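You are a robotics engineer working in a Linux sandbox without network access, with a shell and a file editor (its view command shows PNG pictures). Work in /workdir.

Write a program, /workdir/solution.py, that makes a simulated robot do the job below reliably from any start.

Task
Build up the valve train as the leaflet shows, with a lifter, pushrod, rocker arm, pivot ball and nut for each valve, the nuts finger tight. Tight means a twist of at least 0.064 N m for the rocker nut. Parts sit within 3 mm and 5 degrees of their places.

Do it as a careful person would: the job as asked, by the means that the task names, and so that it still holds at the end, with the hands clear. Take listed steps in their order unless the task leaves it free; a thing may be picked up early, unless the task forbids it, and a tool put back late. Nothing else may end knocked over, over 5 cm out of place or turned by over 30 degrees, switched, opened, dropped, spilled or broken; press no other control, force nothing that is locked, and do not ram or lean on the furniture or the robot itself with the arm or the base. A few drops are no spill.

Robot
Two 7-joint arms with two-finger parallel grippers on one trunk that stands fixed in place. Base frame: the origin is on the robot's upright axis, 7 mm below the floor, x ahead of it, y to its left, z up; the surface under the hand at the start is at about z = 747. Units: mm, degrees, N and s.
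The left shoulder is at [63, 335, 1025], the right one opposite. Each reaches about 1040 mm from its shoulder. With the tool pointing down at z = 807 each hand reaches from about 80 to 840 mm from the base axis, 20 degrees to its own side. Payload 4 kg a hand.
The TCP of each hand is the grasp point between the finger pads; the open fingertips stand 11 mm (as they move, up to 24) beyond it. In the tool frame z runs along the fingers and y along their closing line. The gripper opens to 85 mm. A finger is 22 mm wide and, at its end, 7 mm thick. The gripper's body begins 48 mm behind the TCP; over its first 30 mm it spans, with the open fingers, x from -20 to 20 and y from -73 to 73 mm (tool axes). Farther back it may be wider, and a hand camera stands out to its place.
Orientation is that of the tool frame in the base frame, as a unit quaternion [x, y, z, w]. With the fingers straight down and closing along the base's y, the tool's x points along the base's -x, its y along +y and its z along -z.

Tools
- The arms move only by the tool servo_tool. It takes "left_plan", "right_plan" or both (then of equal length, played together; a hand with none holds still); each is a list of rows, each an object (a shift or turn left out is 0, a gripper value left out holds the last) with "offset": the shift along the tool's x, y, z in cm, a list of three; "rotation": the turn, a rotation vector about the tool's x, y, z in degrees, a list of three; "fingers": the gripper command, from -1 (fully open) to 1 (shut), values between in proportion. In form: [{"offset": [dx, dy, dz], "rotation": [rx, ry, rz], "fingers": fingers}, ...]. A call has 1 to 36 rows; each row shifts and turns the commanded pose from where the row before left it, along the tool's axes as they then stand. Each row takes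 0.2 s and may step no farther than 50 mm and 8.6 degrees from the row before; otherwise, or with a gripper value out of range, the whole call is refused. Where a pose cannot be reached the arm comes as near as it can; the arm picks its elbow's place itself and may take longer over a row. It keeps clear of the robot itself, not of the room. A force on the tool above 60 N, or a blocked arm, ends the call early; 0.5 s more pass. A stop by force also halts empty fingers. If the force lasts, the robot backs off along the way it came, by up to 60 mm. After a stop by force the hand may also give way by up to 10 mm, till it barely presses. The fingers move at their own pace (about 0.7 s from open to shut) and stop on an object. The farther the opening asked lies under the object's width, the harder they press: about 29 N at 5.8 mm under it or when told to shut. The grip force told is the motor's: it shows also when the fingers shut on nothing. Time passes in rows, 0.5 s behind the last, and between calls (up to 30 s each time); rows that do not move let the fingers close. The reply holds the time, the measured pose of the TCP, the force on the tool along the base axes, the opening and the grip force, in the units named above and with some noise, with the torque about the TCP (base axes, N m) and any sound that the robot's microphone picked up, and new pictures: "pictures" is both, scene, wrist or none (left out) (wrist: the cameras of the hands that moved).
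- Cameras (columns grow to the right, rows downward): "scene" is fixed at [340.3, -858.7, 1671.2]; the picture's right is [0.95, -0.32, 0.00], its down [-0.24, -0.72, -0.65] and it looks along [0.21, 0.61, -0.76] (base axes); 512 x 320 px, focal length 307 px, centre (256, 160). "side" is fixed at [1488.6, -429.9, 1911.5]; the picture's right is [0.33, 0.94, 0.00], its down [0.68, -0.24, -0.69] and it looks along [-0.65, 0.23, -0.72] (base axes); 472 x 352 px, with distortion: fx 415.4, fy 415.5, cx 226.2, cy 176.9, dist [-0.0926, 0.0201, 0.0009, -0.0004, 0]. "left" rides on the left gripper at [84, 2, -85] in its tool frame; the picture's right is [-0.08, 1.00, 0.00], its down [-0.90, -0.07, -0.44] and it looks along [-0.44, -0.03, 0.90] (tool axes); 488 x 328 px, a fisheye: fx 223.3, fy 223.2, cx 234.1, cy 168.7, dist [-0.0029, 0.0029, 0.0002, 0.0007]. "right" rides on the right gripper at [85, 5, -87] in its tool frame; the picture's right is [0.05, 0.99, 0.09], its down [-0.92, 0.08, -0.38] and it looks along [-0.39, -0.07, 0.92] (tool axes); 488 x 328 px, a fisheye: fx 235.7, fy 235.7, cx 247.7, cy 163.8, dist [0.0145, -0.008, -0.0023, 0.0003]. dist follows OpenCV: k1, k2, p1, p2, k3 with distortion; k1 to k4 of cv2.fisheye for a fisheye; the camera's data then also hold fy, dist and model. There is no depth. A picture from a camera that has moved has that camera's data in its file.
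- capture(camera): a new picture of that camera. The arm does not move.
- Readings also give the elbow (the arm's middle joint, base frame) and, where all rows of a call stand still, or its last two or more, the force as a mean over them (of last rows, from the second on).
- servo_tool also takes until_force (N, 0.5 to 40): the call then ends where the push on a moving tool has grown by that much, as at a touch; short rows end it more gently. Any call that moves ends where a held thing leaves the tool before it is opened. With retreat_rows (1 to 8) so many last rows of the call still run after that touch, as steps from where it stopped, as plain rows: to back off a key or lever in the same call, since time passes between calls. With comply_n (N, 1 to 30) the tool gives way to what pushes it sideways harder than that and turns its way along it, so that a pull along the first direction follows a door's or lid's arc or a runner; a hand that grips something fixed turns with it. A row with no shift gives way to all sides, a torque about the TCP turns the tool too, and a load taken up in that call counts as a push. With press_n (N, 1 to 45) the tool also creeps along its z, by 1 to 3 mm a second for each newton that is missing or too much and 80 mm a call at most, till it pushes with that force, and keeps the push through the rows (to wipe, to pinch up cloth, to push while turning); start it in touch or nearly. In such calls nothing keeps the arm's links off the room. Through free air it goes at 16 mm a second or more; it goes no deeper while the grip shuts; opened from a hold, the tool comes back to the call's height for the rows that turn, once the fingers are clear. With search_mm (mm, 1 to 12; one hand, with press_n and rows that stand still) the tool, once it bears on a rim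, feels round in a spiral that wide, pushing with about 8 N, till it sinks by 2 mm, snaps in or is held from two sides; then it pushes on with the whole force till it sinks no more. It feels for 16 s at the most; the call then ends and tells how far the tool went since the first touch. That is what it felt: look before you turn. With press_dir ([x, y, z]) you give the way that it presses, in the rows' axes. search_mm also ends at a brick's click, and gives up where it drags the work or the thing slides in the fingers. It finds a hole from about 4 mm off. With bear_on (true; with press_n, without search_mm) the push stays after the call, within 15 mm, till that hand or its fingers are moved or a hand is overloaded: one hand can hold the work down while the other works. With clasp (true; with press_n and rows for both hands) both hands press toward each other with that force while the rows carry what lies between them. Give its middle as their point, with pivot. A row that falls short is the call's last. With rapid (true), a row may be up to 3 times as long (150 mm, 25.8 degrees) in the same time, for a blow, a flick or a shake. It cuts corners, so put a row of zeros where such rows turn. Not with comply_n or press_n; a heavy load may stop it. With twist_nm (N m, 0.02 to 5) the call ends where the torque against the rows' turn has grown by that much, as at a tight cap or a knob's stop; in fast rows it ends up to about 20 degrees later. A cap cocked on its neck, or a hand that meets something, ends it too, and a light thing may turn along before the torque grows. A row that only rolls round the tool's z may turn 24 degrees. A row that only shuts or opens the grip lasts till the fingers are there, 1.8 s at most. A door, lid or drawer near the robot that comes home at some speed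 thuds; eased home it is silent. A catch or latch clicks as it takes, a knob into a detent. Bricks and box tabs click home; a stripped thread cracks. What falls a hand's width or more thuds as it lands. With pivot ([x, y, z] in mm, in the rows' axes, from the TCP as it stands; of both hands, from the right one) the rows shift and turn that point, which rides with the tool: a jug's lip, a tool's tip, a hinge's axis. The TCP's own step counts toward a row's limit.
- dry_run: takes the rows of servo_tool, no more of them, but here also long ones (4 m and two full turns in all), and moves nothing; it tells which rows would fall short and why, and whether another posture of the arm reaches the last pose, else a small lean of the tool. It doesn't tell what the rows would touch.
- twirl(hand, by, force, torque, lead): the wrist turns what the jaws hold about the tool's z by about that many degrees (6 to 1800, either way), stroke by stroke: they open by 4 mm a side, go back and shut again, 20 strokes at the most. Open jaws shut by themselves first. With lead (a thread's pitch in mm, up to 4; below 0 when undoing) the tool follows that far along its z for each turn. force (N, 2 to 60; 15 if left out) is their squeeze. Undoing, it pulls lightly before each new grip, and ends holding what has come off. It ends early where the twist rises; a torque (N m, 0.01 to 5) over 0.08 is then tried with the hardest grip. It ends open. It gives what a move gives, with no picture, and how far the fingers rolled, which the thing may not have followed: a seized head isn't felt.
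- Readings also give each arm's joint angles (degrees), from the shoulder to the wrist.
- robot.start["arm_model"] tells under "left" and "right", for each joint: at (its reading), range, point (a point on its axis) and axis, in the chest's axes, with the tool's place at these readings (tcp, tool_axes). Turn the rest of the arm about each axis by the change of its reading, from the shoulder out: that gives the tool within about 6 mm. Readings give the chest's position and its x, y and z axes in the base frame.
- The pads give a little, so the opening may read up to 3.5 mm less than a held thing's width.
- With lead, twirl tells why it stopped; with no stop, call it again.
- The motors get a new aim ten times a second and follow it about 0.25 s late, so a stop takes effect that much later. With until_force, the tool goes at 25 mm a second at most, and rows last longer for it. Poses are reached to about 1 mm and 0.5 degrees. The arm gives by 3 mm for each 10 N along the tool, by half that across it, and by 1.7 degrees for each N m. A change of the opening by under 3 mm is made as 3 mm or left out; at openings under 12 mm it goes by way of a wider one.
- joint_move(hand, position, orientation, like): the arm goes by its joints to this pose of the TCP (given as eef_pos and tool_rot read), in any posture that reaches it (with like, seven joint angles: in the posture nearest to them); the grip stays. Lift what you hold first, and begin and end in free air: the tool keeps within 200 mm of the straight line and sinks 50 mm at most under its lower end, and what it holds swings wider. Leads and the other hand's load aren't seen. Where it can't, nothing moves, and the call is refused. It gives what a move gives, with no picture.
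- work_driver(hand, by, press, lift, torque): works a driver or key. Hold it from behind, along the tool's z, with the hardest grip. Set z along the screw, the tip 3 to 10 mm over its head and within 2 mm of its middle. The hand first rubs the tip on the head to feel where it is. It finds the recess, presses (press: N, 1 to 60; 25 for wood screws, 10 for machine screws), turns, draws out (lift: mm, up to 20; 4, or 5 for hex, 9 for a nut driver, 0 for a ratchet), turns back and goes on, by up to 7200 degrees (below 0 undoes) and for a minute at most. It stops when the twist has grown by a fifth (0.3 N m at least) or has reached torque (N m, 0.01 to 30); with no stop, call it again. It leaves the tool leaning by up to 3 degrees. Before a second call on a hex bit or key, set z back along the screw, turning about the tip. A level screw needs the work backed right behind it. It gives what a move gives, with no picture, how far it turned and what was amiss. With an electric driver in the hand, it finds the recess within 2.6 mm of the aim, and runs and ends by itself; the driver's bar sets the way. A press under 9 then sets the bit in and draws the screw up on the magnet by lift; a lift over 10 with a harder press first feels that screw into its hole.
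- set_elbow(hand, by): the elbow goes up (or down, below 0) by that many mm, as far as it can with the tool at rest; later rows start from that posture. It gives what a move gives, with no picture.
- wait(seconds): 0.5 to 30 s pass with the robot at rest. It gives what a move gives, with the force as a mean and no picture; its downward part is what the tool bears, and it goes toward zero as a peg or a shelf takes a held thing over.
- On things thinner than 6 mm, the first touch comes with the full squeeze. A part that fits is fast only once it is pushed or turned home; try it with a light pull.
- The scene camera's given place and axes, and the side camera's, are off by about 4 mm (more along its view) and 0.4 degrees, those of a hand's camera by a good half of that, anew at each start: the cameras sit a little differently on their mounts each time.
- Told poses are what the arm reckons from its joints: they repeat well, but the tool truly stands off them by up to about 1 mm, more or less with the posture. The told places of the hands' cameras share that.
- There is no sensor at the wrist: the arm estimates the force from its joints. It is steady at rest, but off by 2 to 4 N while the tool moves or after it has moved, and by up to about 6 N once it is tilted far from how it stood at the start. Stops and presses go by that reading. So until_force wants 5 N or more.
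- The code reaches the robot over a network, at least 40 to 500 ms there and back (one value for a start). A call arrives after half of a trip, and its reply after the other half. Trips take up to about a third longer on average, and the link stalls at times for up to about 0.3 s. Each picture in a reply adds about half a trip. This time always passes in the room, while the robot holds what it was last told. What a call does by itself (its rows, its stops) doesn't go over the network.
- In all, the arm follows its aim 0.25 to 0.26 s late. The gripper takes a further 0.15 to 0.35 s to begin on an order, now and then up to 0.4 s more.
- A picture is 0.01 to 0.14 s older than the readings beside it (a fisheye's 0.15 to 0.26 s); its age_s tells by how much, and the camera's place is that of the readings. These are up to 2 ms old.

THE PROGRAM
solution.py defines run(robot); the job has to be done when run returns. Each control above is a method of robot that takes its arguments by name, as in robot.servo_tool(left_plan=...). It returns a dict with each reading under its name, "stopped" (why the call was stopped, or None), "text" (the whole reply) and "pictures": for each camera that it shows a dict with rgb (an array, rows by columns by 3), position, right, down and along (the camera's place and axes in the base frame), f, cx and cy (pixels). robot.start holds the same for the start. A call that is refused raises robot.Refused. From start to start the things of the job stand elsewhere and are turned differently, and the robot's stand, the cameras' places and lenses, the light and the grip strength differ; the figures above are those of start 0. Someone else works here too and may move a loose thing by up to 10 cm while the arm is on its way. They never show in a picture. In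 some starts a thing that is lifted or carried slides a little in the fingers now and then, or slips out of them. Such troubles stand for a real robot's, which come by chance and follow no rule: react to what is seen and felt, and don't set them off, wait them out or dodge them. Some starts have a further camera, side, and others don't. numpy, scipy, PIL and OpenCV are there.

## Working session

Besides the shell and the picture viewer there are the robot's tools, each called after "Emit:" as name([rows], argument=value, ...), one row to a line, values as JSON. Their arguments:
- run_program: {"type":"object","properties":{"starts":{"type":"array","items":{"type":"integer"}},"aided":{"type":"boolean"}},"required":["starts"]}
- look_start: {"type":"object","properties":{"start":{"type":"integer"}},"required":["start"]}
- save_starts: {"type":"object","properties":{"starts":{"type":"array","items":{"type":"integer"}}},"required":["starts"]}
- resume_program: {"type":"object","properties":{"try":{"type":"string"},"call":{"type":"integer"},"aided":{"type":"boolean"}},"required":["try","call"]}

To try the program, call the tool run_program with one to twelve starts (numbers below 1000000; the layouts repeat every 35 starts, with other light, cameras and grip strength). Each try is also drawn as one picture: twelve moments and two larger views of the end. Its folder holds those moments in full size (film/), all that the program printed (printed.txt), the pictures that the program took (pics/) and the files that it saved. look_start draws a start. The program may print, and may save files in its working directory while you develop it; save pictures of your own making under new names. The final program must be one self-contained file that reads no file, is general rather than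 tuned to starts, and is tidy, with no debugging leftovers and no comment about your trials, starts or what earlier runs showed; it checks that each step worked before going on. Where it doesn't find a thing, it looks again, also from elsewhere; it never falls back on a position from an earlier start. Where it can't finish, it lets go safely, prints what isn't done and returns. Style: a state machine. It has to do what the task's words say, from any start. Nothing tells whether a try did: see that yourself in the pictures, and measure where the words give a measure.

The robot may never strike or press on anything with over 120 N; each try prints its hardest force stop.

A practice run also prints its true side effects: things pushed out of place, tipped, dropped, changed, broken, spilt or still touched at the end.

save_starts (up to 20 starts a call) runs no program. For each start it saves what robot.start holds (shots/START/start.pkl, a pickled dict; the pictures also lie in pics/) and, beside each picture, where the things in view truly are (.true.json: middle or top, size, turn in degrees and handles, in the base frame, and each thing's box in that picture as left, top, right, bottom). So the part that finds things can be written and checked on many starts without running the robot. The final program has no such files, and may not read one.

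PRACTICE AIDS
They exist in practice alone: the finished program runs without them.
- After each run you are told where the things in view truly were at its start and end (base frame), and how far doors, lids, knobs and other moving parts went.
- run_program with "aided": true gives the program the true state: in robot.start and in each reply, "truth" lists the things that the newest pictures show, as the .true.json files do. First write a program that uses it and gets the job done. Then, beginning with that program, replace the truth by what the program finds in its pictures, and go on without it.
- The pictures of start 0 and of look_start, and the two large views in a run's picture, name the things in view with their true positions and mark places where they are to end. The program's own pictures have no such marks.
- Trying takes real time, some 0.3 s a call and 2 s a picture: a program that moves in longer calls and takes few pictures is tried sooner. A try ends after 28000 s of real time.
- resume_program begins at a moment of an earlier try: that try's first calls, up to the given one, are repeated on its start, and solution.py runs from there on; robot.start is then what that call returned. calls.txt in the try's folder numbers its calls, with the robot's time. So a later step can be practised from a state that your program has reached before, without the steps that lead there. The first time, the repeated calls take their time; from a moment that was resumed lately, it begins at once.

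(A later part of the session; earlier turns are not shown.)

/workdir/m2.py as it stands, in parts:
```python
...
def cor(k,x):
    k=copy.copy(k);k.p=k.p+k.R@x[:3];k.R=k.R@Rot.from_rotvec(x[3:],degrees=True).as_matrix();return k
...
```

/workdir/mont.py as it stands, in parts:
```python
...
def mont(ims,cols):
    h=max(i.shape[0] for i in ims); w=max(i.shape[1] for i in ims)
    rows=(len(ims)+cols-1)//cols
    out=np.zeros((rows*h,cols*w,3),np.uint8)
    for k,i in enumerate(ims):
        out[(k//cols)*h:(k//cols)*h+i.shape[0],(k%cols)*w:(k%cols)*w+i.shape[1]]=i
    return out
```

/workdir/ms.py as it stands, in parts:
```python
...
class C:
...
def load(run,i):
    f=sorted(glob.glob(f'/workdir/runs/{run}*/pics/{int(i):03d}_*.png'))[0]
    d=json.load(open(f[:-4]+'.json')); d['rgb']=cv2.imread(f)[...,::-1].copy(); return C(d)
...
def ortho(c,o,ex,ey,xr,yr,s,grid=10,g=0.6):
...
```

```bash
cd /workdir; mkdir -p src
cat > src/a_geometry.py <<'E'
"""Builds up a four-valve train: lifters, pushrods, rocker arms, pivot balls and nuts.

Units are mm and degrees. A pose is a 4 x 4 matrix in the robot's base frame; the pose of a
thing also carries the common scale of the engine and its parts, which the cameras measure.
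"""
import itertools
from dataclasses import dataclass, field

import cv2
import numpy as np
from scipy import ndimage
from scipy.spatial import ConvexHull
from scipy.spatial.transform import Rotation

# ---------------------------------------------------------------------------- geometry

X, Y, Z = np.eye(3)


def unit(v):
    return v / (np.linalg.norm(v, axis=-1, keepdims=True) + 1e-12)


def shift(*offset):
    pose = np.eye(4)
    pose[:3, 3] = np.ravel(offset)
    return pose


def turn(vector):
    """The pose that turns by a rotation vector."""
    pose = np.eye(4)
    pose[:3, :3] = cv2.Rodrigues(np.radians(np.asarray(vector, float)))[0]
    return pose


def scaled(scale):
    return np.diag([scale, scale, scale, 1.0])


def scale_of(pose):
    return np.linalg.norm(pose[:3, 0])


def rigid(pose):
    return pose @ scaled(1 / scale_of(pose))


def inverse(pose):
    return np.linalg.inv(pose)


def apply(pose, points):
    return np.asarray(points) @ pose[:3, :3].T + pose[:3, 3]


def turn_about(point, vector):
    return shift(point) @ turn(vector) @ shift(-np.asarray(point))


def frame(origin, y_axis, z_axis):
    """The pose with this z axis and, as nearly as possible, this y axis."""
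    z_axis = unit(np.asarray(z_axis, float))
    x_axis = unit(np.cross(y_axis, z_axis))
    pose = shift(origin)
    pose[:3, :3] = np.column_stack([x_axis, np.cross(z_axis, x_axis), z_axis])
    return pose


def rotation_between(a, b):
    """The rotation vector from pose a to pose b, in the axes of a."""
    return Rotation.from_matrix(rigid(a)[:3, :3].T @ rigid(b)[:3, :3]).as_rotvec(degrees=True)


def angle_between(a, b):
    return np.degrees(np.arccos(np.clip(unit(a) @ unit(b), -1, 1)))


def heading(vector):
    return np.degrees(np.arctan2(vector[1], vector[0]))


def bearing(degrees):
    return np.array([np.cos(np.radians(degrees)), np.sin(np.radians(degrees)), 0.0])


def polygon(x, y, z, radius, corners):
    return np.array([(x, y, z) + radius * bearing(360 * i / corners) for i in range(corners)])


def box(xs, ys, zs):
    return np.array(list(itertools.product(xs, ys, zs)), float)


def post(x, y, radius, zs, corners=12):
    return np.vstack([polygon(x, y, z, radius, corners) for z in zs])


def slab(profile, ys):
    return np.array([(x, y, z) for x, z in profile for y in ys], float)


def line(a, b, spacing, radius=0.0):
    """Edge samples (point, tangent, radius); with a radius, one outline of a cylinder."""
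    a, b = np.array(a, float), np.array(b, float)
    count = max(1, round(np.linalg.norm(b - a) / spacing))
    return np.array([[*(a + (b - a) * (i + 0.5) / count), *unit(b - a), radius] for i in range(count)])


def chain(points, spacing, closed=False):
    points = list(points) + ([points[0]] if closed else [])
    return np.vstack([line(a, b, spacing) for a, b in zip(points, points[1:])])


def ring(x, y, z, radius, count):
    tangents = np.cross(Z, polygon(0, 0, 0, 1, count))
    return np.column_stack([polygon(x, y, z, radius, count), tangents, np.zeros(count)])


def flanks(x, y, radius, zs, spacing):
    return np.vstack([line((x, y, zs[0]), (x, y, zs[1]), spacing, r) for r in (radius, -radius)])


def rectangle(xs, ys, z, spacing):
    corners = [(xs[0], ys[0], z), (xs[1], ys[0], z), (xs[1], ys[1], z), (xs[0], ys[1], z)]
    return chain(corners, spacing, closed=True)


class Shape:
    """A union of convex solids, with the edges that a camera sees of it."""

    def __init__(self, solids, edges=()):
        faces = [np.unique(ConvexHull(solid).equations.round(5), axis=0) for solid in solids]
        self.planes = np.vstack(faces).astype(np.float32)
        self.first_plane = np.cumsum([0] + [len(f) for f in faces[:-1]])
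        self.corners = np.vstack(solids)
        self.low, self.high = self.corners.min(0), self.corners.max(0)
        self.middle = (self.low + self.high) / 2
        self.edges = np.vstack(edges) if len(edges) else np.zeros((0, 7))

    def _heights(self, points):
        return self.planes[:, :3] @ np.asarray(points, np.float32).T + self.planes[:, 3:]

    def distance(self, points, exact_within=np.inf):
        """A lower bound of each point's distance, negative inside."""
        result = np.maximum(self.low - points, points - self.high).max(1)
        near = result < exact_within
        if near.any():
            result[near] = np.maximum.reduceat(self._heights(points[near]), self.first_plane).min(0)
        return result

    def hides(self, points, eye, skin=0.35):
        """Whether the shape, less its skin, lies between each point and the eye."""
        start, end = self._heights(points) + skin, self._heights([eye]) + skin
        rate = end - start
        rate[np.abs(rate) < 1e-6] = 1e-6
        crossing = -start / rate
        enter = np.maximum.reduceat(np.where(rate < 0, crossing, 0), self.first_plane)
        leave = np.minimum.reduceat(np.where(rate > 0, crossing, 1), self.first_plane)
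        return (enter < leave).any(0)

    def outline(self, eye):
        """The edge points that the eye sees, and their tangents."""
        points, tangents, radii = self.edges[:, :3], self.edges[:, 3:6], self.edges[:, 6:]
        points = points + radii * unit(np.cross(tangents, points - eye))
        seen = ~self.hides(points, eye)
        return points[seen], tangents[seen]

E
cat > m6.py <<'E'
from m2 import *
import pickle
L=pickle.load(open(glob.glob('runs/006*/log.pkl')[0],'rb'))
def tp(l,h='right'): return np.array(l[h+'_eef_pos']),Rot.from_quat(l[h+'_tool_rot']).as_matrix()
ims=[]
for i in (6,10):
    p,R=tp(L[i],'left'); k=cor(C(L[i]['pictures']['left']),x)
    for s in (1,-1):
        ims.append(ortho(k,p+R[:,0]*11,R[:,1]*s,R[:,2],(25,65),(-35,25),10,5))
        ims.append(ortho(k,p+R[:,1]*s*42.55,R[:,0],R[:,2],(-20,20),(-35,25),10,5))
cv2.imwrite('v/a.png',mont(ims[:4],4))
E
python3 m6.py
```

```text
(no output)
```

View /workdir/v/a.png

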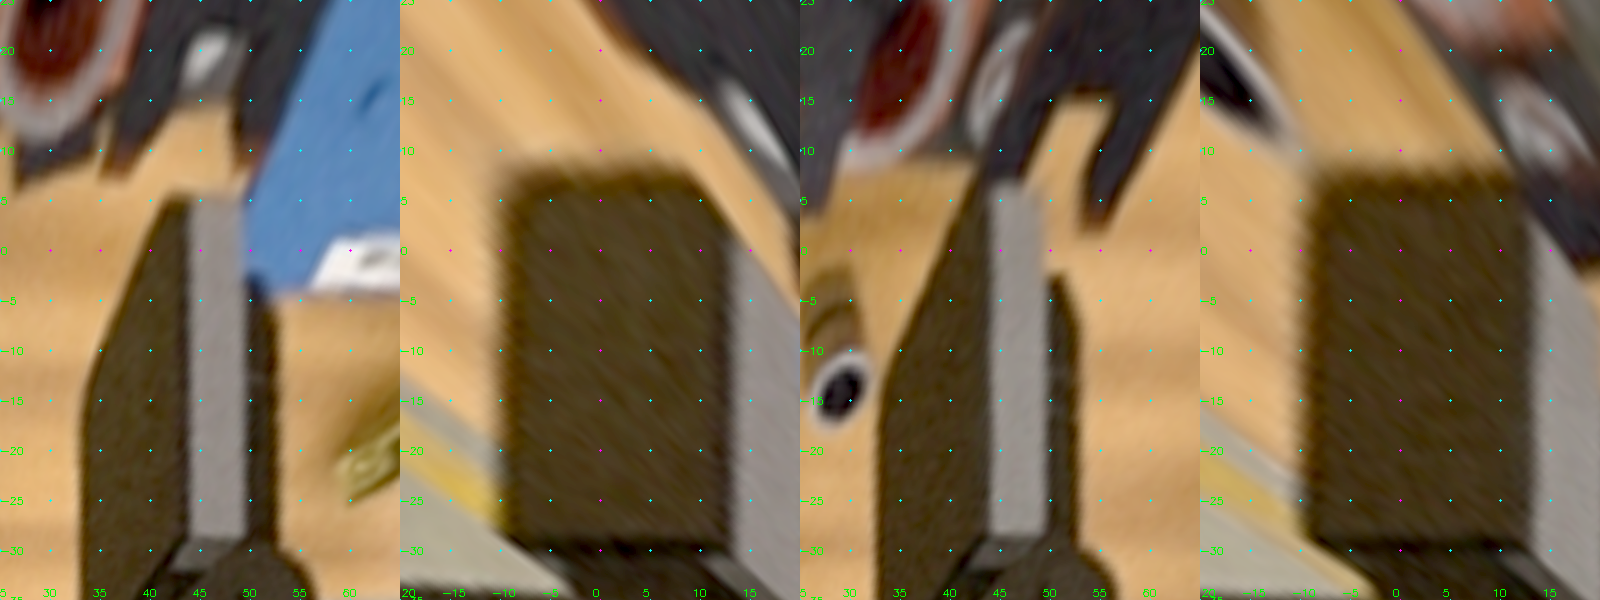

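```bash
cd /workdir && ls && cat src/a_geometry.py && cat xp.py
```

```text
__pycache__
crop.py
k1.py
layouts.txt
m1.py
m2.py
m3.py
m4.py
m5.py
m6.py
mont.py
ms.py
pics
runs
shots
show.py
solution.py
src
start0
up.py
v
xp.py
"""Builds up a four-valve train: lifters, pushrods, rocker arms, pivot balls and nuts.

Units are mm and degrees. A pose is a 4 x 4 matrix in the robot's base frame; the pose of a
thing also carries the common scale of the engine and its parts, which the cameras measure.
"""
import itertools
from dataclasses import dataclass, field

import cv2
import numpy as np
from scipy import ndimage
from scipy.spatial import ConvexHull
from scipy.spatial.transform import Rotation

# ---------------------------------------------------------------------------- geometry

X, Y, Z = np.eye(3)


def unit(v):
    return v / (np.linalg.norm(v, axis=-1, keepdims=True) + 1e-12)


def shift(*offset):
    pose = np.eye(4)
    pose[:3, 3] = np.ravel(offset)
    return pose


def turn(vector):
    """The pose that turns by a rotation vector."""
    pose = np.eye(4)
    pose[:3, :3] = cv2.Rodrigues(np.radians(np.asarray(vector, float)))[0]
    return pose


def scaled(scale):
    return np.diag([scale, scale, scale, 1.0])


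def scale_of(pose):
    return np.linalg.norm(pose[:3, 0])


def rigid(pose):
    return pose @ scaled(1 / scale_of(pose))


def inverse(pose):
    return np.linalg.inv(pose)


def apply(pose, points):
    return np.asarray(points) @ pose[:3, :3].T + pose[:3, 3]


def turn_about(point, vector):
    return shift(point) @ turn(vector) @ shift(-np.asarray(point))


def frame(origin, y_axis, z_axis):
    """The pose with this z axis and, as nearly as possible, this y axis."""
    z_axis = unit(np.asarray(z_axis, float))
    x_axis = unit(np.cross(y_axis, z_axis))
    pose = shift(origin)
    pose[:3, :3] = np.column_stack([x_axis, np.cross(z_axis, x_axis), z_axis])
    return pose


def rotation_between(a, b):
    """The rotation vector from pose a to pose b, in the axes of a."""
    return Rotation.from_matrix(rigid(a)[:3, :3].T @ rigid(b)[:3, :3]).as_rotvec(degrees=True)


def angle_between(a, b):
    return np.degrees(np.arccos(np.clip(unit(a) @ unit(b), -1, 1)))


def heading(vector):
    return np.degrees(np.arctan2(vector[1], vector[0]))


def bearing(degrees):
    return np.array([np.cos(np.radians(degrees)), np.sin(np.radians(degrees)), 0.0])


def polygon(x, y, z, radius, corners):
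    return np.array([(x, y, z) + radius * bearing(360 * i / corners) for i in range(corners)])


def box(xs, ys, zs):
    return np.array(list(itertools.product(xs, ys, zs)), float)


def post(x, y, radius, zs, corners=12):
    return np.vstack([polygon(x, y, z, radius, corners) for z in zs])


def slab(profile, ys):
    return np.array([(x, y, z) for x, z in profile for y in ys], float)


def line(a, b, spacing, radius=0.0):
    """Edge samples (point, tangent, radius); with a radius, one outline of a cylinder."""
    a, b = np.array(a, float), np.array(b, float)
    count = max(1, round(np.linalg.norm(b - a) / spacing))
    return np.array([[*(a + (b - a) * (i + 0.5) / count), *unit(b - a), radius] for i in range(count)])


def chain(points, spacing, closed=False):
    points = list(points) + ([points[0]] if closed else [])
    return np.vstack([line(a, b, spacing) for a, b in zip(points, points[1:])])


def ring(x, y, z, radius, count):
    tangents = np.cross(Z, polygon(0, 0, 0, 1, count))
    return np.column_stack([polygon(x, y, z, radius, count), tangents, np.zeros(count)])


def flanks(x, y, radius, zs, spacing):
    return np.vstack([line((x, y, zs[0]), (x, y, zs[1]), spacing, r) for r in (radius, -radius)])


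def rectangle(xs, ys, z, spacing):
    corners = [(xs[0], ys[0], z), (xs[1], ys[0], z), (xs[1], ys[1], z), (xs[0], ys[1], z)]
    return chain(corners, spacing, closed=True)


class Shape:
    """A union of convex solids, with the edges that a camera sees of it."""

    def __init__(self, solids, edges=()):
        faces = [np.unique(ConvexHull(solid).equations.round(5), axis=0) for solid in solids]
        self.planes = np.vstack(faces).astype(np.float32)
        self.first_plane = np.cumsum([0] + [len(f) for f in faces[:-1]])
        self.corners = np.vstack(solids)
        self.low, self.high = self.corners.min(0), self.corners.max(0)
        self.middle = (self.low + self.high) / 2
        self.edges = np.vstack(edges) if len(edges) else np.zeros((0, 7))

    def _heights(self, points):
        return self.planes[:, :3] @ np.asarray(points, np.float32).T + self.planes[:, 3:]

    def distance(self, points, exact_within=np.inf):
        """A lower bound of each point's distance, negative inside."""
        result = np.maximum(self.low - points, points - self.high).max(1)
        near = result < exact_within
        if near.any():
            result[near] = np.maximum.reduceat(self._heights(points[near]), self.first_plane).min(0)
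        return result

    def hides(self, points, eye, skin=0.35):
        """Whether the shape, less its skin, lies between each point and the eye."""
        start, end = self._heights(points) + skin, self._heights([eye]) + skin
        rate = end - start
        rate[np.abs(rate) < 1e-6] = 1e-6
        crossing = -start / rate
        enter = np.maximum.reduceat(np.where(rate < 0, crossing, 0), self.first_plane)
        leave = np.minimum.reduceat(np.where(rate > 0, crossing, 1), self.first_plane)
        return (enter < leave).any(0)

    def outline(self, eye):
        """The edge points that the eye sees, and their tangents."""
        points, tangents, radii = self.edges[:, :3], self.edges[:, 3:6], self.edges[:, 6:]
        points = points + radii * unit(np.cross(tangents, points - eye))
        seen = ~self.hides(points, eye)
        return points[seen], tangents[seen]

"""experiment helpers"""
import numpy as np, pickle, time, os
from scipy.spatial.transform import Rotation as Rot
np.set_printoptions(precision=2,suppress=True,linewidth=170)
def rot(ax,a): return Rot.from_euler(ax,a,degrees=True).as_matrix()
def tool(yaw=0,pitch=0,roll=0):
    return rot('z',yaw)@np.diag([-1.,1,-1])@rot('y',pitch)@rot('z',roll)
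class B:
    def __init__(s,r):
        s.r=r; s.last=r.start; s.log=[r.start]; s.cmd={h:s.pose(h) for h in('left','right')}; s.v=True
    def pose(s,h): return np.array(s.last[h+'_eef_pos']),Rot.from_quat(s.last[h+'_tool_rot']).as_matrix()
    def note(s,r): s.last=r; s.log.append(r); return r
    def rep(s,h,tag=''):
        p,R=s.cmd[h];p1,R1=s.pose(h);l=s.last
        if s.v: print(len(s.log)-1,h[0],tag,'t',l['time_s'],'p',p1,'e',(p1-p).round(1),Rot.from_matrix(R1@R.T).as_rotvec(degrees=True).round(1),'F',l[h+'_contact_force'],'gap',l[h+'_finger_gap'],l[h+'_grip_force'],l['stopped'] or '')
    def go(s,h,p=None,R=None,pic=None,f=None,step=45,still=0,tag='',**k):
        p0,R0=s.cmd[h]; p=p0 if p is None else np.array(p,float); R=R0 if R is None else R
        rv=Rot.from_matrix(R0.T@R).as_rotvec(degrees=True)
        n=int(max(1,np.ceil(np.linalg.norm(p-p0)/step),np.ceil(np.linalg.norm(rv)/8)))
        rows=[]
        for i in range(n):
            Ri=R0@Rot.from_rotvec(rv*i/n,degrees=True).as_matrix()
            rows.append(dict(offset=list(Ri.T@(p-p0)/n/10),rotation=list(rv/n)))
            if f is not None: rows[-1]['fingers']=f
        rows+=[dict(offset=[0,0,0])]*still
        if pic: k['pictures']=pic
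        s.note(s.r.servo_tool(**{h+'_plan':rows},**k)); s.cmd[h]=(p,R)
        s.rep(h,tag)
        if s.last['stopped'] or k.get('until_force') or k.get('press_n'): s.cmd[h]=s.pose(h)
    def by(s,h,d,**k): s.go(h,s.cmd[h][0]+d,**k)
    def jm(s,h,p,R,like=None):
        k={} if like is None else dict(like=list(like))
        s.note(s.r.joint_move(hand=h,position=list(map(float,p)),orientation=list(Rot.from_matrix(R).as_quat()),**k)); s.cmd[h]=(np.array(p,float),R); s.rep(h,'jm %s'%s.last[h+'_joint angles'])
    def cap(s,c):
        r=s.r.capture(camera=c); s.log.append(r); return r
    def save(s): pickle.dump(s.log,open('log.pkl','wb'))
```

```bash
cd /workdir && cat ms.py m2.py mont.py show.py crop.py && head -40 layouts.txt && ls runs runs/011* runs/011*/pics | head -80
```

```text
"""measuring tools"""
import numpy as np,cv2,json,glob
from scipy.spatial.transform import Rotation as Rot
from mont import mont
np.set_printoptions(precision=2,suppress=True,linewidth=170)
class C:
    def __init__(s,d):
        s.p=np.array(d['position'],float); R=np.array([d['right'],d['down'],d['along']],float).T
        u,_,v=np.linalg.svd(R); s.R=u@v
        s.f=np.array([d['f'],d.get('fy',d['f'])]); s.c=np.array([d['cx'],d['cy']]); s.k=np.array(d.get('dist',[0]*4)); s.rgb=d.get('rgb'); s.model=d.get('model')
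    def proj(s,X):
        q=(np.asarray(X,float)-s.p)@s.R
        if s.model!='fisheye':
            n=q[...,:2]/q[...,2:]; r2=(n**2).sum(-1,keepdims=True)
            return n*(1+s.k[0]*r2+s.k[1]*r2**2)*s.f+s.c
        r=np.hypot(q[...,0],q[...,1])+1e-9; t=np.arctan2(r,q[...,2]); t2=t*t
        td=t*(1+t2*(s.k[0]+t2*(s.k[1]+t2*(s.k[2]+t2*s.k[3]))))
        return q[...,:2]*(td/r)[...,None]*s.f+s.c
    def ray(s,uv):
        n=(np.asarray(uv,float)-s.c)/s.f; td=np.linalg.norm(n,axis=-1)+1e-9; t=td.copy()
        for _ in range(6):
            t2=t*t; t=td/(1+t2*(s.k[0]+t2*(s.k[1]+t2*(s.k[2]+t2*s.k[3]))))
        return np.concatenate([n*(np.sin(t)/td)[...,None],np.cos(t)[...,None]],-1)@s.R.T
def load(run,i):
    f=sorted(glob.glob(f'/workdir/runs/{run}*/pics/{int(i):03d}_*.png'))[0]
    d=json.load(open(f[:-4]+'.json')); d['rgb']=cv2.imread(f)[...,::-1].copy(); return C(d)
def tri(obs):
    A=np.zeros((3,3));b=np.zeros(3)
    for c,uv in obs:
        d=c.ray(uv);M=np.eye(3)-np.outer(d,d);A+=M;b+=M@c.p
    X=np.linalg.solve(A,b); return X,np.array([np.linalg.norm(c.proj(X)-uv) for c,uv in obs])
def ortho(c,o,ex,ey,xr,yr,s,grid=10,g=0.6):
    xs=np.arange(xr[0],xr[1],1/s);ys=np.arange(yr[1],yr[0],-1/s)
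    X=np.array(o,float)+xs[None,:,None]*np.array(ex)+ys[:,None,None]*np.array(ey)
    uv=c.proj(X).astype(np.float32)
    im=cv2.remap(c.rgb,uv[...,0],uv[...,1],cv2.INTER_CUBIC)[...,::-1]
    im=(255*(im/255.)**g).astype(np.uint8).copy()
    if grid:
        for x in range(int(np.ceil(xr[0]/grid))*grid,int(xr[1]),grid):
            for y in range(int(np.ceil(yr[0]/grid))*grid,int(yr[1])+1,grid):
                cv2.circle(im,(round((x-xr[0])*s),round((yr[1]-y)*s)),1,(255,255,0) if x and y else (255,0,255),-1)
            cv2.putText(im,str(x),(round((x-xr[0])*s)-8,im.shape[0]-4),0,.35,(0,255,0))
        for y in range(int(np.ceil(yr[0]/grid))*grid,int(yr[1])+1,grid): cv2.putText(im,str(y),(0,round((yr[1]-y)*s)+4),0,.35,(0,255,0))
    return im
from ms import *
import copy
from scipy.optimize import least_squares
c={i:load('006',i) for i in (6,8,11,14,16,19,21,24,26,39,42,54,56,59,63,65,68)}
c.update({100+i:load('004',i) for i in (1,2,4,6,8)})
def u(x,y): return np.array([487-((x%976)-.5)/2,327-((y%656)-.5)/2])
O=dict(r1=[(8,321,415),(11,1318,426),(21,1521,1283)],r2=[(8,451,404),(11,1433,418),(21,1518,1246)],r3=[(8,602,385),(11,1572,401),(21,1514,1185)],r4=[(8,722,366),(11,1683,383),(21,1508,1105),(102,901,340)],
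  s1=[(8,292,316),(11,1274,384)],s2=[(8,432,295),(11,1415,374)],s3=[(8,600,277),(11,1587,355)],s4=[(8,732,265),(11,1720,334)],
  b1=[(11,1344,165),(14,338,970)],b2=[(11,1425,155),(14,444,961)],b3=[(11,1514,147),(14,571,948)],b4=[(11,1592,141),(14,678,937),(21,1345,977),(106,809,915)],
  ball=[(8,501,577),(21,1652,1029),(104,1824,429)],lif=[(8,611,181),(11,1608,46),(21,1255,956),(106,874,998)],bolt=[(21,1516,866),(102,716,563),(104,1758,591),(106,621,899)],ball2=[(8,124,253),(11,1046,150)])
def cor(k,x):
    k=copy.copy(k);k.p=k.p+k.R@x[:3];k.R=k.R@Rot.from_rotvec(x[3:],degrees=True).as_matrix();return k
def res(x):
    cc={i:cor(k,x) for i,k in c.items()};r=[x[:3]/4,x[3:]/.4]
    for o in O.values():
        X,_=tri([(cc[i],u(a,b)) for i,a,b in o]); r+=[cc[i].proj(X)-u(a,b) for i,a,b in o]
    return np.concatenate(r)
x=least_squares(res,np.zeros(6),loss='soft_l1').x
cc={i:cor(k,x) for i,k in c.items()}
P={n:tri([(cc[i],u(a,b)) for i,a,b in o]) for n,o in O.items()}
R=np.array([P['r%d'%i][0] for i in (1,2,3,4)]);ey=R[3]-R[0];ey[2]=0;ey/=np.linalg.norm(ey);ez=np.array([0,0,1.]);ex=np.cross(ey,ez)
o=np.mean([P['s%d'%i][0] for i in (1,2,3,4)],0);o[2]=747
if __name__=='__main__':
    print(x,o,ex)
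    for n,(X,e) in P.items(): print(n,X,np.array([ex,ey,ez])@(X-o),e)
    ims=[ortho(cc[i],o+ez*z,ey,-ex,(-150,150),(-80,115),3,10) for i,z in ((21,8),(14,8),(8,158),(16,8))]
    cv2.imwrite('v/a.png',mont(ims,2))
import sys,cv2,numpy as np
def mont(ims,cols):
    h=max(i.shape[0] for i in ims); w=max(i.shape[1] for i in ims)
    rows=(len(ims)+cols-1)//cols
    out=np.zeros((rows*h,cols*w,3),np.uint8)
    for k,i in enumerate(ims):
        out[(k//cols)*h:(k//cols)*h+i.shape[0],(k%cols)*w:(k%cols)*w+i.shape[1]]=i
    return out
import sys,cv2,glob,numpy as np
from mont import mont
# show.py out scale cols run id1 id2 ...
out,s,cols,run=sys.argv[1],float(sys.argv[2]),int(sys.argv[3]),sys.argv[4]
ims=[]
for i in sys.argv[5:]:
    f=sorted(glob.glob(f'runs/{run}*/pics/{int(i):03d}_*.png'))[0]
    im=cv2.imread(f)
    if 'scene' not in f and 'side' not in f: im=im[::-1,::-1]
    im=cv2.resize(im,None,fx=s,fy=s,interpolation=cv2.INTER_CUBIC)
    im=(255*(im/255.)**0.7).astype(np.uint8)
    cv2.putText(im,str(i),(5,25),0,0.8,(0,255,255),2); ims.append(im)
cv2.imwrite(out,mont(ims,cols))
import sys
from ms import *
# crop.py out scale cols run id:x,y,z:half ...  (x,y,z may be 'tcp')
ims=[]
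for a in sys.argv[5:]:
    i,p,h=a.split(':'); k=load(sys.argv[4],i); h=int(h)
    uv=k.proj([float(v) for v in p.split(',')]) if p!='tcp' else np.array([244,225])
    im=cv2.getRectSubPix(k.rgb[...,::-1].copy(),(2*h,2*h),(float(uv[0]),float(uv[1])))
    n=int(sys.argv[2]); im=cv2.resize(im,(n,n),interpolation=cv2.INTER_CUBIC); im=(255*(im/255.)**.6).astype(np.uint8)
    cv2.putText(im,i,(3,18),0,.6,(0,255,255),2); ims.append(im)
cv2.imwrite(sys.argv[1],mont(ims,int(sys.argv[3])))
0 4 cams
   hydrauli [21, 21, 50] (613,186,782 y-143 t0) (486,-66,772 y-49 t0) (680,291,772 y44 t0) (546,312,772 y-84 t0)
   pivot ba [19, 19, 11] (438,-351,753 y163 t0) (481,-587,753 y-159 t0) (705,-620,753 y98 t0) (805,-181,753 y-176 t0)
   pressed  [26, 77, 18] (465,-449,757 y-131 t3) (425,-227,756 y-39 t0) (622,-608,756 y-109 t0) (835,-436,756 y-11 t0)
   pushrod [8, 8, 139] (677,194,827 y-115 t1) (656,149,827 y-115 t1) (635,104,827 y-115 t1) (614,59,827 y-115 t1)
1 4 cams
   hydrauli [21, 21, 49] (359,43,763 y-109 t0) (588,-12,763 y50 t0) (562,260,763 y-176 t0) (532,192,763 y-70 t0)
   pivot ba [19, 19, 11] (552,-87,752 y-130 t0) (276,-375,744 y-15 t0) (344,-205,744 y-101 t0) (397,-235,752 y-158 t0)
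   pressed  [26, 76, 18] (604,-505,748 y-163 t0) (458,-546,748 y-23 t0) (254,-227,748 y-169 t0) (471,-256,755 y81 t0)
   pushrod [8, 7, 137] (459,307,817 y-84 t1) (464,258,817 y-84 t1) (469,210,817 y-84 t1) (474,161,817 y-84 t1)
2 4 cams
   hydrauli [20, 20, 47] (467,201,764 y-45 t0) (387,320,755 y-12 t0) (634,195,755 y-101 t0) (426,-26,755 y-48 t0)
   pivot ba [18, 18, 10] (616,-234,739 y-58 t38) (538,-323,746 y-133 t0) (845,-345,736 y-40 t0) (804,-448,736 y-138 t0)
   pressed  [24, 72, 17] (627,37,747 y-86 t0) (632,-547,740 y-176 t0) (737,-93,740 y-168 t0) (675,-409,749 y1 t0)
   pushrod [8, 7, 132] (568,254,806 y-101 t1) (559,208,806 y-101 t1) (550,161,806 y-101 t1) (541,115,806 y-101 t1)
3 4 cams
   hydrauli [20, 20, 47] (372,99,765 y-160 t0) (467,-26,763 y-175 t0) (376,-39,755 y-36 t0) (675,-49,755 y39 t0)
   pivot ba [18, 18, 10] (332,-218,737 y-116 t0) (362,-156,737 y-58 t0) (477,-524,746 y-147 t0)
   pressed  [24, 72, 17] (707,-284,740 y84 t0) (381,-276,740 y-22 t0) (420,-169,743 y13 t15) (333,-447,746 y108 t20)
   pushrod [7, 7, 131] (448,205,807 y-73 t1) (462,160,807 y-73 t1) (476,115,807 y-73 t1) (489,71,807 y-73 t1)
   rocker n [15, 17, 22] (609,-563,739 y124 t90)
4 4 cams
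   hydrauli [22, 22, 51] (568,161,773 y117 t0) (517,231,773 y-21 t0) (281,-84,773 y-22 t0) (248,122,773 y11 t0)
   pivot ba [20, 20, 11] (355,-267,763 y-15 t0) (590,-143,753 y34 t0) (326,-146,753 y7 t0) (569,-403,763 y-3 t0)
   pressed  [27, 79, 19] (644,-316,756 y-38 t0) (362,-409,767 y-59 t0) (462,-507,756 y98 t0) (280,-318,756 y-101 t0)
   pushrod [8, 8, 144] (477,324,829 y-95 t1) (473,273,829 y-95 t1) (469,221,829 y-95 t1) (464,170,829 y-95 t1)
5 4 cams
   hydrauli [23, 23, 53] (586,396,757 y63 t0) (669,205,757 y31 t0) (397,-24,757 y29 t0) (398,125,757 y-14 t0)
   pivot ba [21, 21, 12] (680,-410,736 y164 t0) (492,-214,745 y179 t0) (399,-306,747 y-175 t0) (382,-358,747 y128 t0)
   pressed  [28, 82, 19] (498,-403,750 y-61 t0) (571,-415,750 y167 t0) (549,-574,740 y-136 t0) (414,-131,740 y-1 t0)
   pushrod [9, 8, 149] (547,300,815 y-82 t1) (554,247,815 y-82 t1) (562,194,815 y-82 t1) (570,141,815 y-82 t1)
6 4 cams
   hydrauli [23, 23, 53] (574,667,765 y79 t0) (336,304,765 y-127 t0) (456,384,773 y76 t0) (296,656,765 y-95 t0)
   pivot ba [21, 21, 12] (543,83,744 y-83 t0) (356,-190,744 y84 t0) (688,264,744 y-90 t0) (675,190,744 y-130 t0)
   pressed  [28, 82, 19] (331,186,748 y-159 t0) (687,-26,748 y123 t0) (528,-199,748 y55 t0) (413,122,755 y-123 t19)
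   pushrod [8, 8, 148] (502,633,823 y-82 t1) (509,581,823 y-82 t1) (515,528,823 y-82 t1) (522,476,823 y-82 t1)
7 4 cams
   hydrauli [23, 23, 53] (567,-16,785 y-132 t0) (493,-47,761 y-99 t90) (714,177,787 y-11 t0) (486,111,776 y50 t0)
   pivot ba [21, 21, 12] (402,-284,756 y-133 t0) (464,-411,766 y80 t0) (655,-466,766 y-74 t0) (477,-155,756 y-111 t0)
   pressed  [28, 82, 19] (815,-302,759 y-31 t0) (421,-474,765 y-134 t23) (500,-644,759 y-148 t0) (658,-565,770 y-175 t0)
runs:
002_start1
004_start0
005_start0
006_start0
007_start0
008_start0
009_start0
010_start0
011_start0

runs/011_start0:
calls.txt
film
film.png
log.pkl
out.txt
printed.txt
solution.pyls: cannot access 'runs/011*/pics': No such file or directory
```

```bash
cd /workdir && python -c "
import cv2,glob
from mont import mont
ims=[cv2.imread(glob.glob(f'shots/{i}/pics/*scene.png')[0]) for i in (0,1,2,3,6,7,8,12,16,20,27,34)]
cv2.imwrite('v/a.png',mont(ims,3))
ims=[cv2.imread(f) for f in sorted(glob.glob('shots/0/pics/*.png'))]
cv2.imwrite('v/b.png',mont([cv2.resize(i,None,fx=1.6,fy=1.6,interpolation=cv2.INTER_CUBIC) for i in ims],2))
"; ls shots/0/pics; python - <<'E'
import pickle
d=pickle.load(open('/workdir/shots/0/start.pkl','rb'))
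for k,v in d.items():
    if k=='pictures':
        for c,p in v.items(): print(c,{a:(b if a!='rgb' else b.shape) for a,b in p.items()})
    elif k=='text': print(k,len(v))
    else: print(k,v)
E
```

```text
000_left.json
000_left.png
000_left.true.json
000_right.json
000_right.png
000_right.true.json
000_scene.json
000_scene.png
000_scene.true.json
000_side.json
000_side.png
000_side.true.json
stopped None
text 693
time_s 0.0
left_eef_pos [344.4, 152.0, 1195.3]
left_tool_rot [-0.001, 1.0, 0.001, -0.001]
left_contact_force [0.0, 0.0, 0.0]
left_moment [0.0, 0.0, 0.0]
left_finger_gap 85.1
left_grip_force 0.0
left_joint angles [31.4, 3.8, -0.5, 75.1, 0.1, 101.2, 148.0]
left_elbow [86.0, 320.0, 1445.0]
right_eef_pos [417.7, -192.7, 1116.6]
right_tool_rot [0.0, 1.0, 0.0, 0.0]
right_contact_force [0.0, 0.0, 0.0]
right_moment [0.0, 0.0, 0.0]
right_finger_gap 85.1
right_grip_force 0.1
right_joint angles [-22.4, 17.2, -59.5, 81.8, 14.8, 89.2, 143.9]
right_elbow [167.2, -383.1, 1428.2]
chest position [0.1, 0.0, 1024.7]
chest axes [[1.0, 0.0003, 0.0], [-0.0003, 1.0, 0.0], [0.0, 0.0, 1.0]]
scene {'position': array([ 340.3, -858.7, 1671.2]), 'right': array([ 0.9483, -0.3174,  0.    ]), 'down': array([-0.2418, -0.7223, -0.648 ]), 'along': array([ 0.2057,  0.6144, -0.7617]), 'f': 307.4, 'cx': 256.0, 'cy': 160.0, 'age_s': 0.102, 'rgb': (320, 512, 3)}
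right {'position': array([ 332.4, -187.9, 1203.3]), 'right': array([-0.0426,  0.9951, -0.089 ]), 'down': array([0.9217, 0.0736, 0.3809]), 'along': array([ 0.3856, -0.0658, -0.9204]), 'f': 235.7, 'cx': 247.7, 'cy': 163.8, 'fy': 235.7, 'dist': array([ 0.0145, -0.008 , -0.0023,  0.0003]), 'model': 'fisheye', 'age_s': 0.207, 'rgb': (328, 488, 3)}
left {'position': array([ 260.4,  155.4, 1281.1]), 'right': array([0.0808, 0.9967, 0.0036]), 'down': array([ 0.897 , -0.0742,  0.4358]), 'along': array([ 0.4346, -0.032 , -0.9001]), 'f': 223.3, 'cx': 234.1, 'cy': 168.7, 'fy': 223.2, 'dist': array([-0.0029,  0.0029,  0.0002,  0.0007]), 'model': 'fisheye', 'age_s': 0.184, 'rgb': (328, 488, 3)}
side {'position': array([1488.6, -429.9, 1911.5]), 'right': array([0.3333, 0.9428, 0.    ]), 'down': array([ 0.6813, -0.2408, -0.6913]), 'along': array([-0.6518,  0.2304, -0.7226]), 'f': 415.4, 'cx': 226.2, 'cy': 176.9, 'fy': 415.5, 'dist': array([-0.0926,  0.0201,  0.0009, -0.0004,  0.    ]), 'model': 'radial', 'age_s': 0.113, 'rgb': (352, 472, 3)}
arm_model {'left': {'at': [31.39, 3.8, -0.54, 75.15, 0.06, 101.15, 148.01], 'range': [[-175.0, 175.0], [-126.0, 126.0], [-175.0, 175.0], [2.0, 145.0], [-175.0, 175.0], [-117.0, 117.0], [-175.0, 175.0]], 'point': [[60.0, 330.0, -128.4], [62.8, 334.6, 0.0], [78.0, 332.8, 209.9], [86.6, 320.1, 419.8], [256.8, 206.5, 459.8], [345.0, 151.4, 480.1], [344.7, 151.5, 312.6]], 'axis': [[0.0, 0.0, -1.0], [0.5209, 0.8536, 0.0], [0.0566, -0.0345, 0.9978], [0.5288, 0.8487, -0.0006], [0.8331, -0.5189, 0.1916], [0.5286, 0.8489, 0.0005], [-0.0013, 0.0014, -1.0]], 'slides': [False, False, False, False, False, False, False], 'tcp': [344.5, 151.7, 170.6], 'tool_axes': [[-1.0, -0.0014, 0.0013], [-0.0014, 1.0, 0.0014], [-0.0013, 0.0014, -1.0]]}, 'right': {'at': [-22.39, 17.24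, -59.47, 81.81, 14.82, 89.23, 143.88], 'range': [[-175.0, 175.0], [-126.0, 126.0], [-175.0, 175.0], [2.0, 145.0], [-175.0, 175.0], [-117.0, 117.0], [-175.0, 175.0]], 'point': [[60.0, -330.0, -128.4], [58.0, -335.0, 0.0], [113.2, -364.6, 200.9], [167.2, -383.4, 403.5], [332.0, -255.5, 402.4], [417.4, -193.0, 401.1], [417.4, -192.9, 233.6]], 'axis': [[0.0, 0.0, 1.0], [0.3809, 0.9246, 0.0], [-0.274, 0.1129, -0.9551], [-0.5672, 0.783, 0.2553], [-0.8078, -0.5893, 0.0129], [-0.5894, 0.8079, -0.0005], [-0.0006, 0.0001, 1.0]], 'slides': [False, False, False, False, False, False, False], 'tcp': [417.5, -192.9, 91.6], 'tool_axes': [[-1.0, 0.0001, -0.0006], [0.0001, 1.0, -0.0001], [0.0006, -0.0001, -1.0]]}}
```

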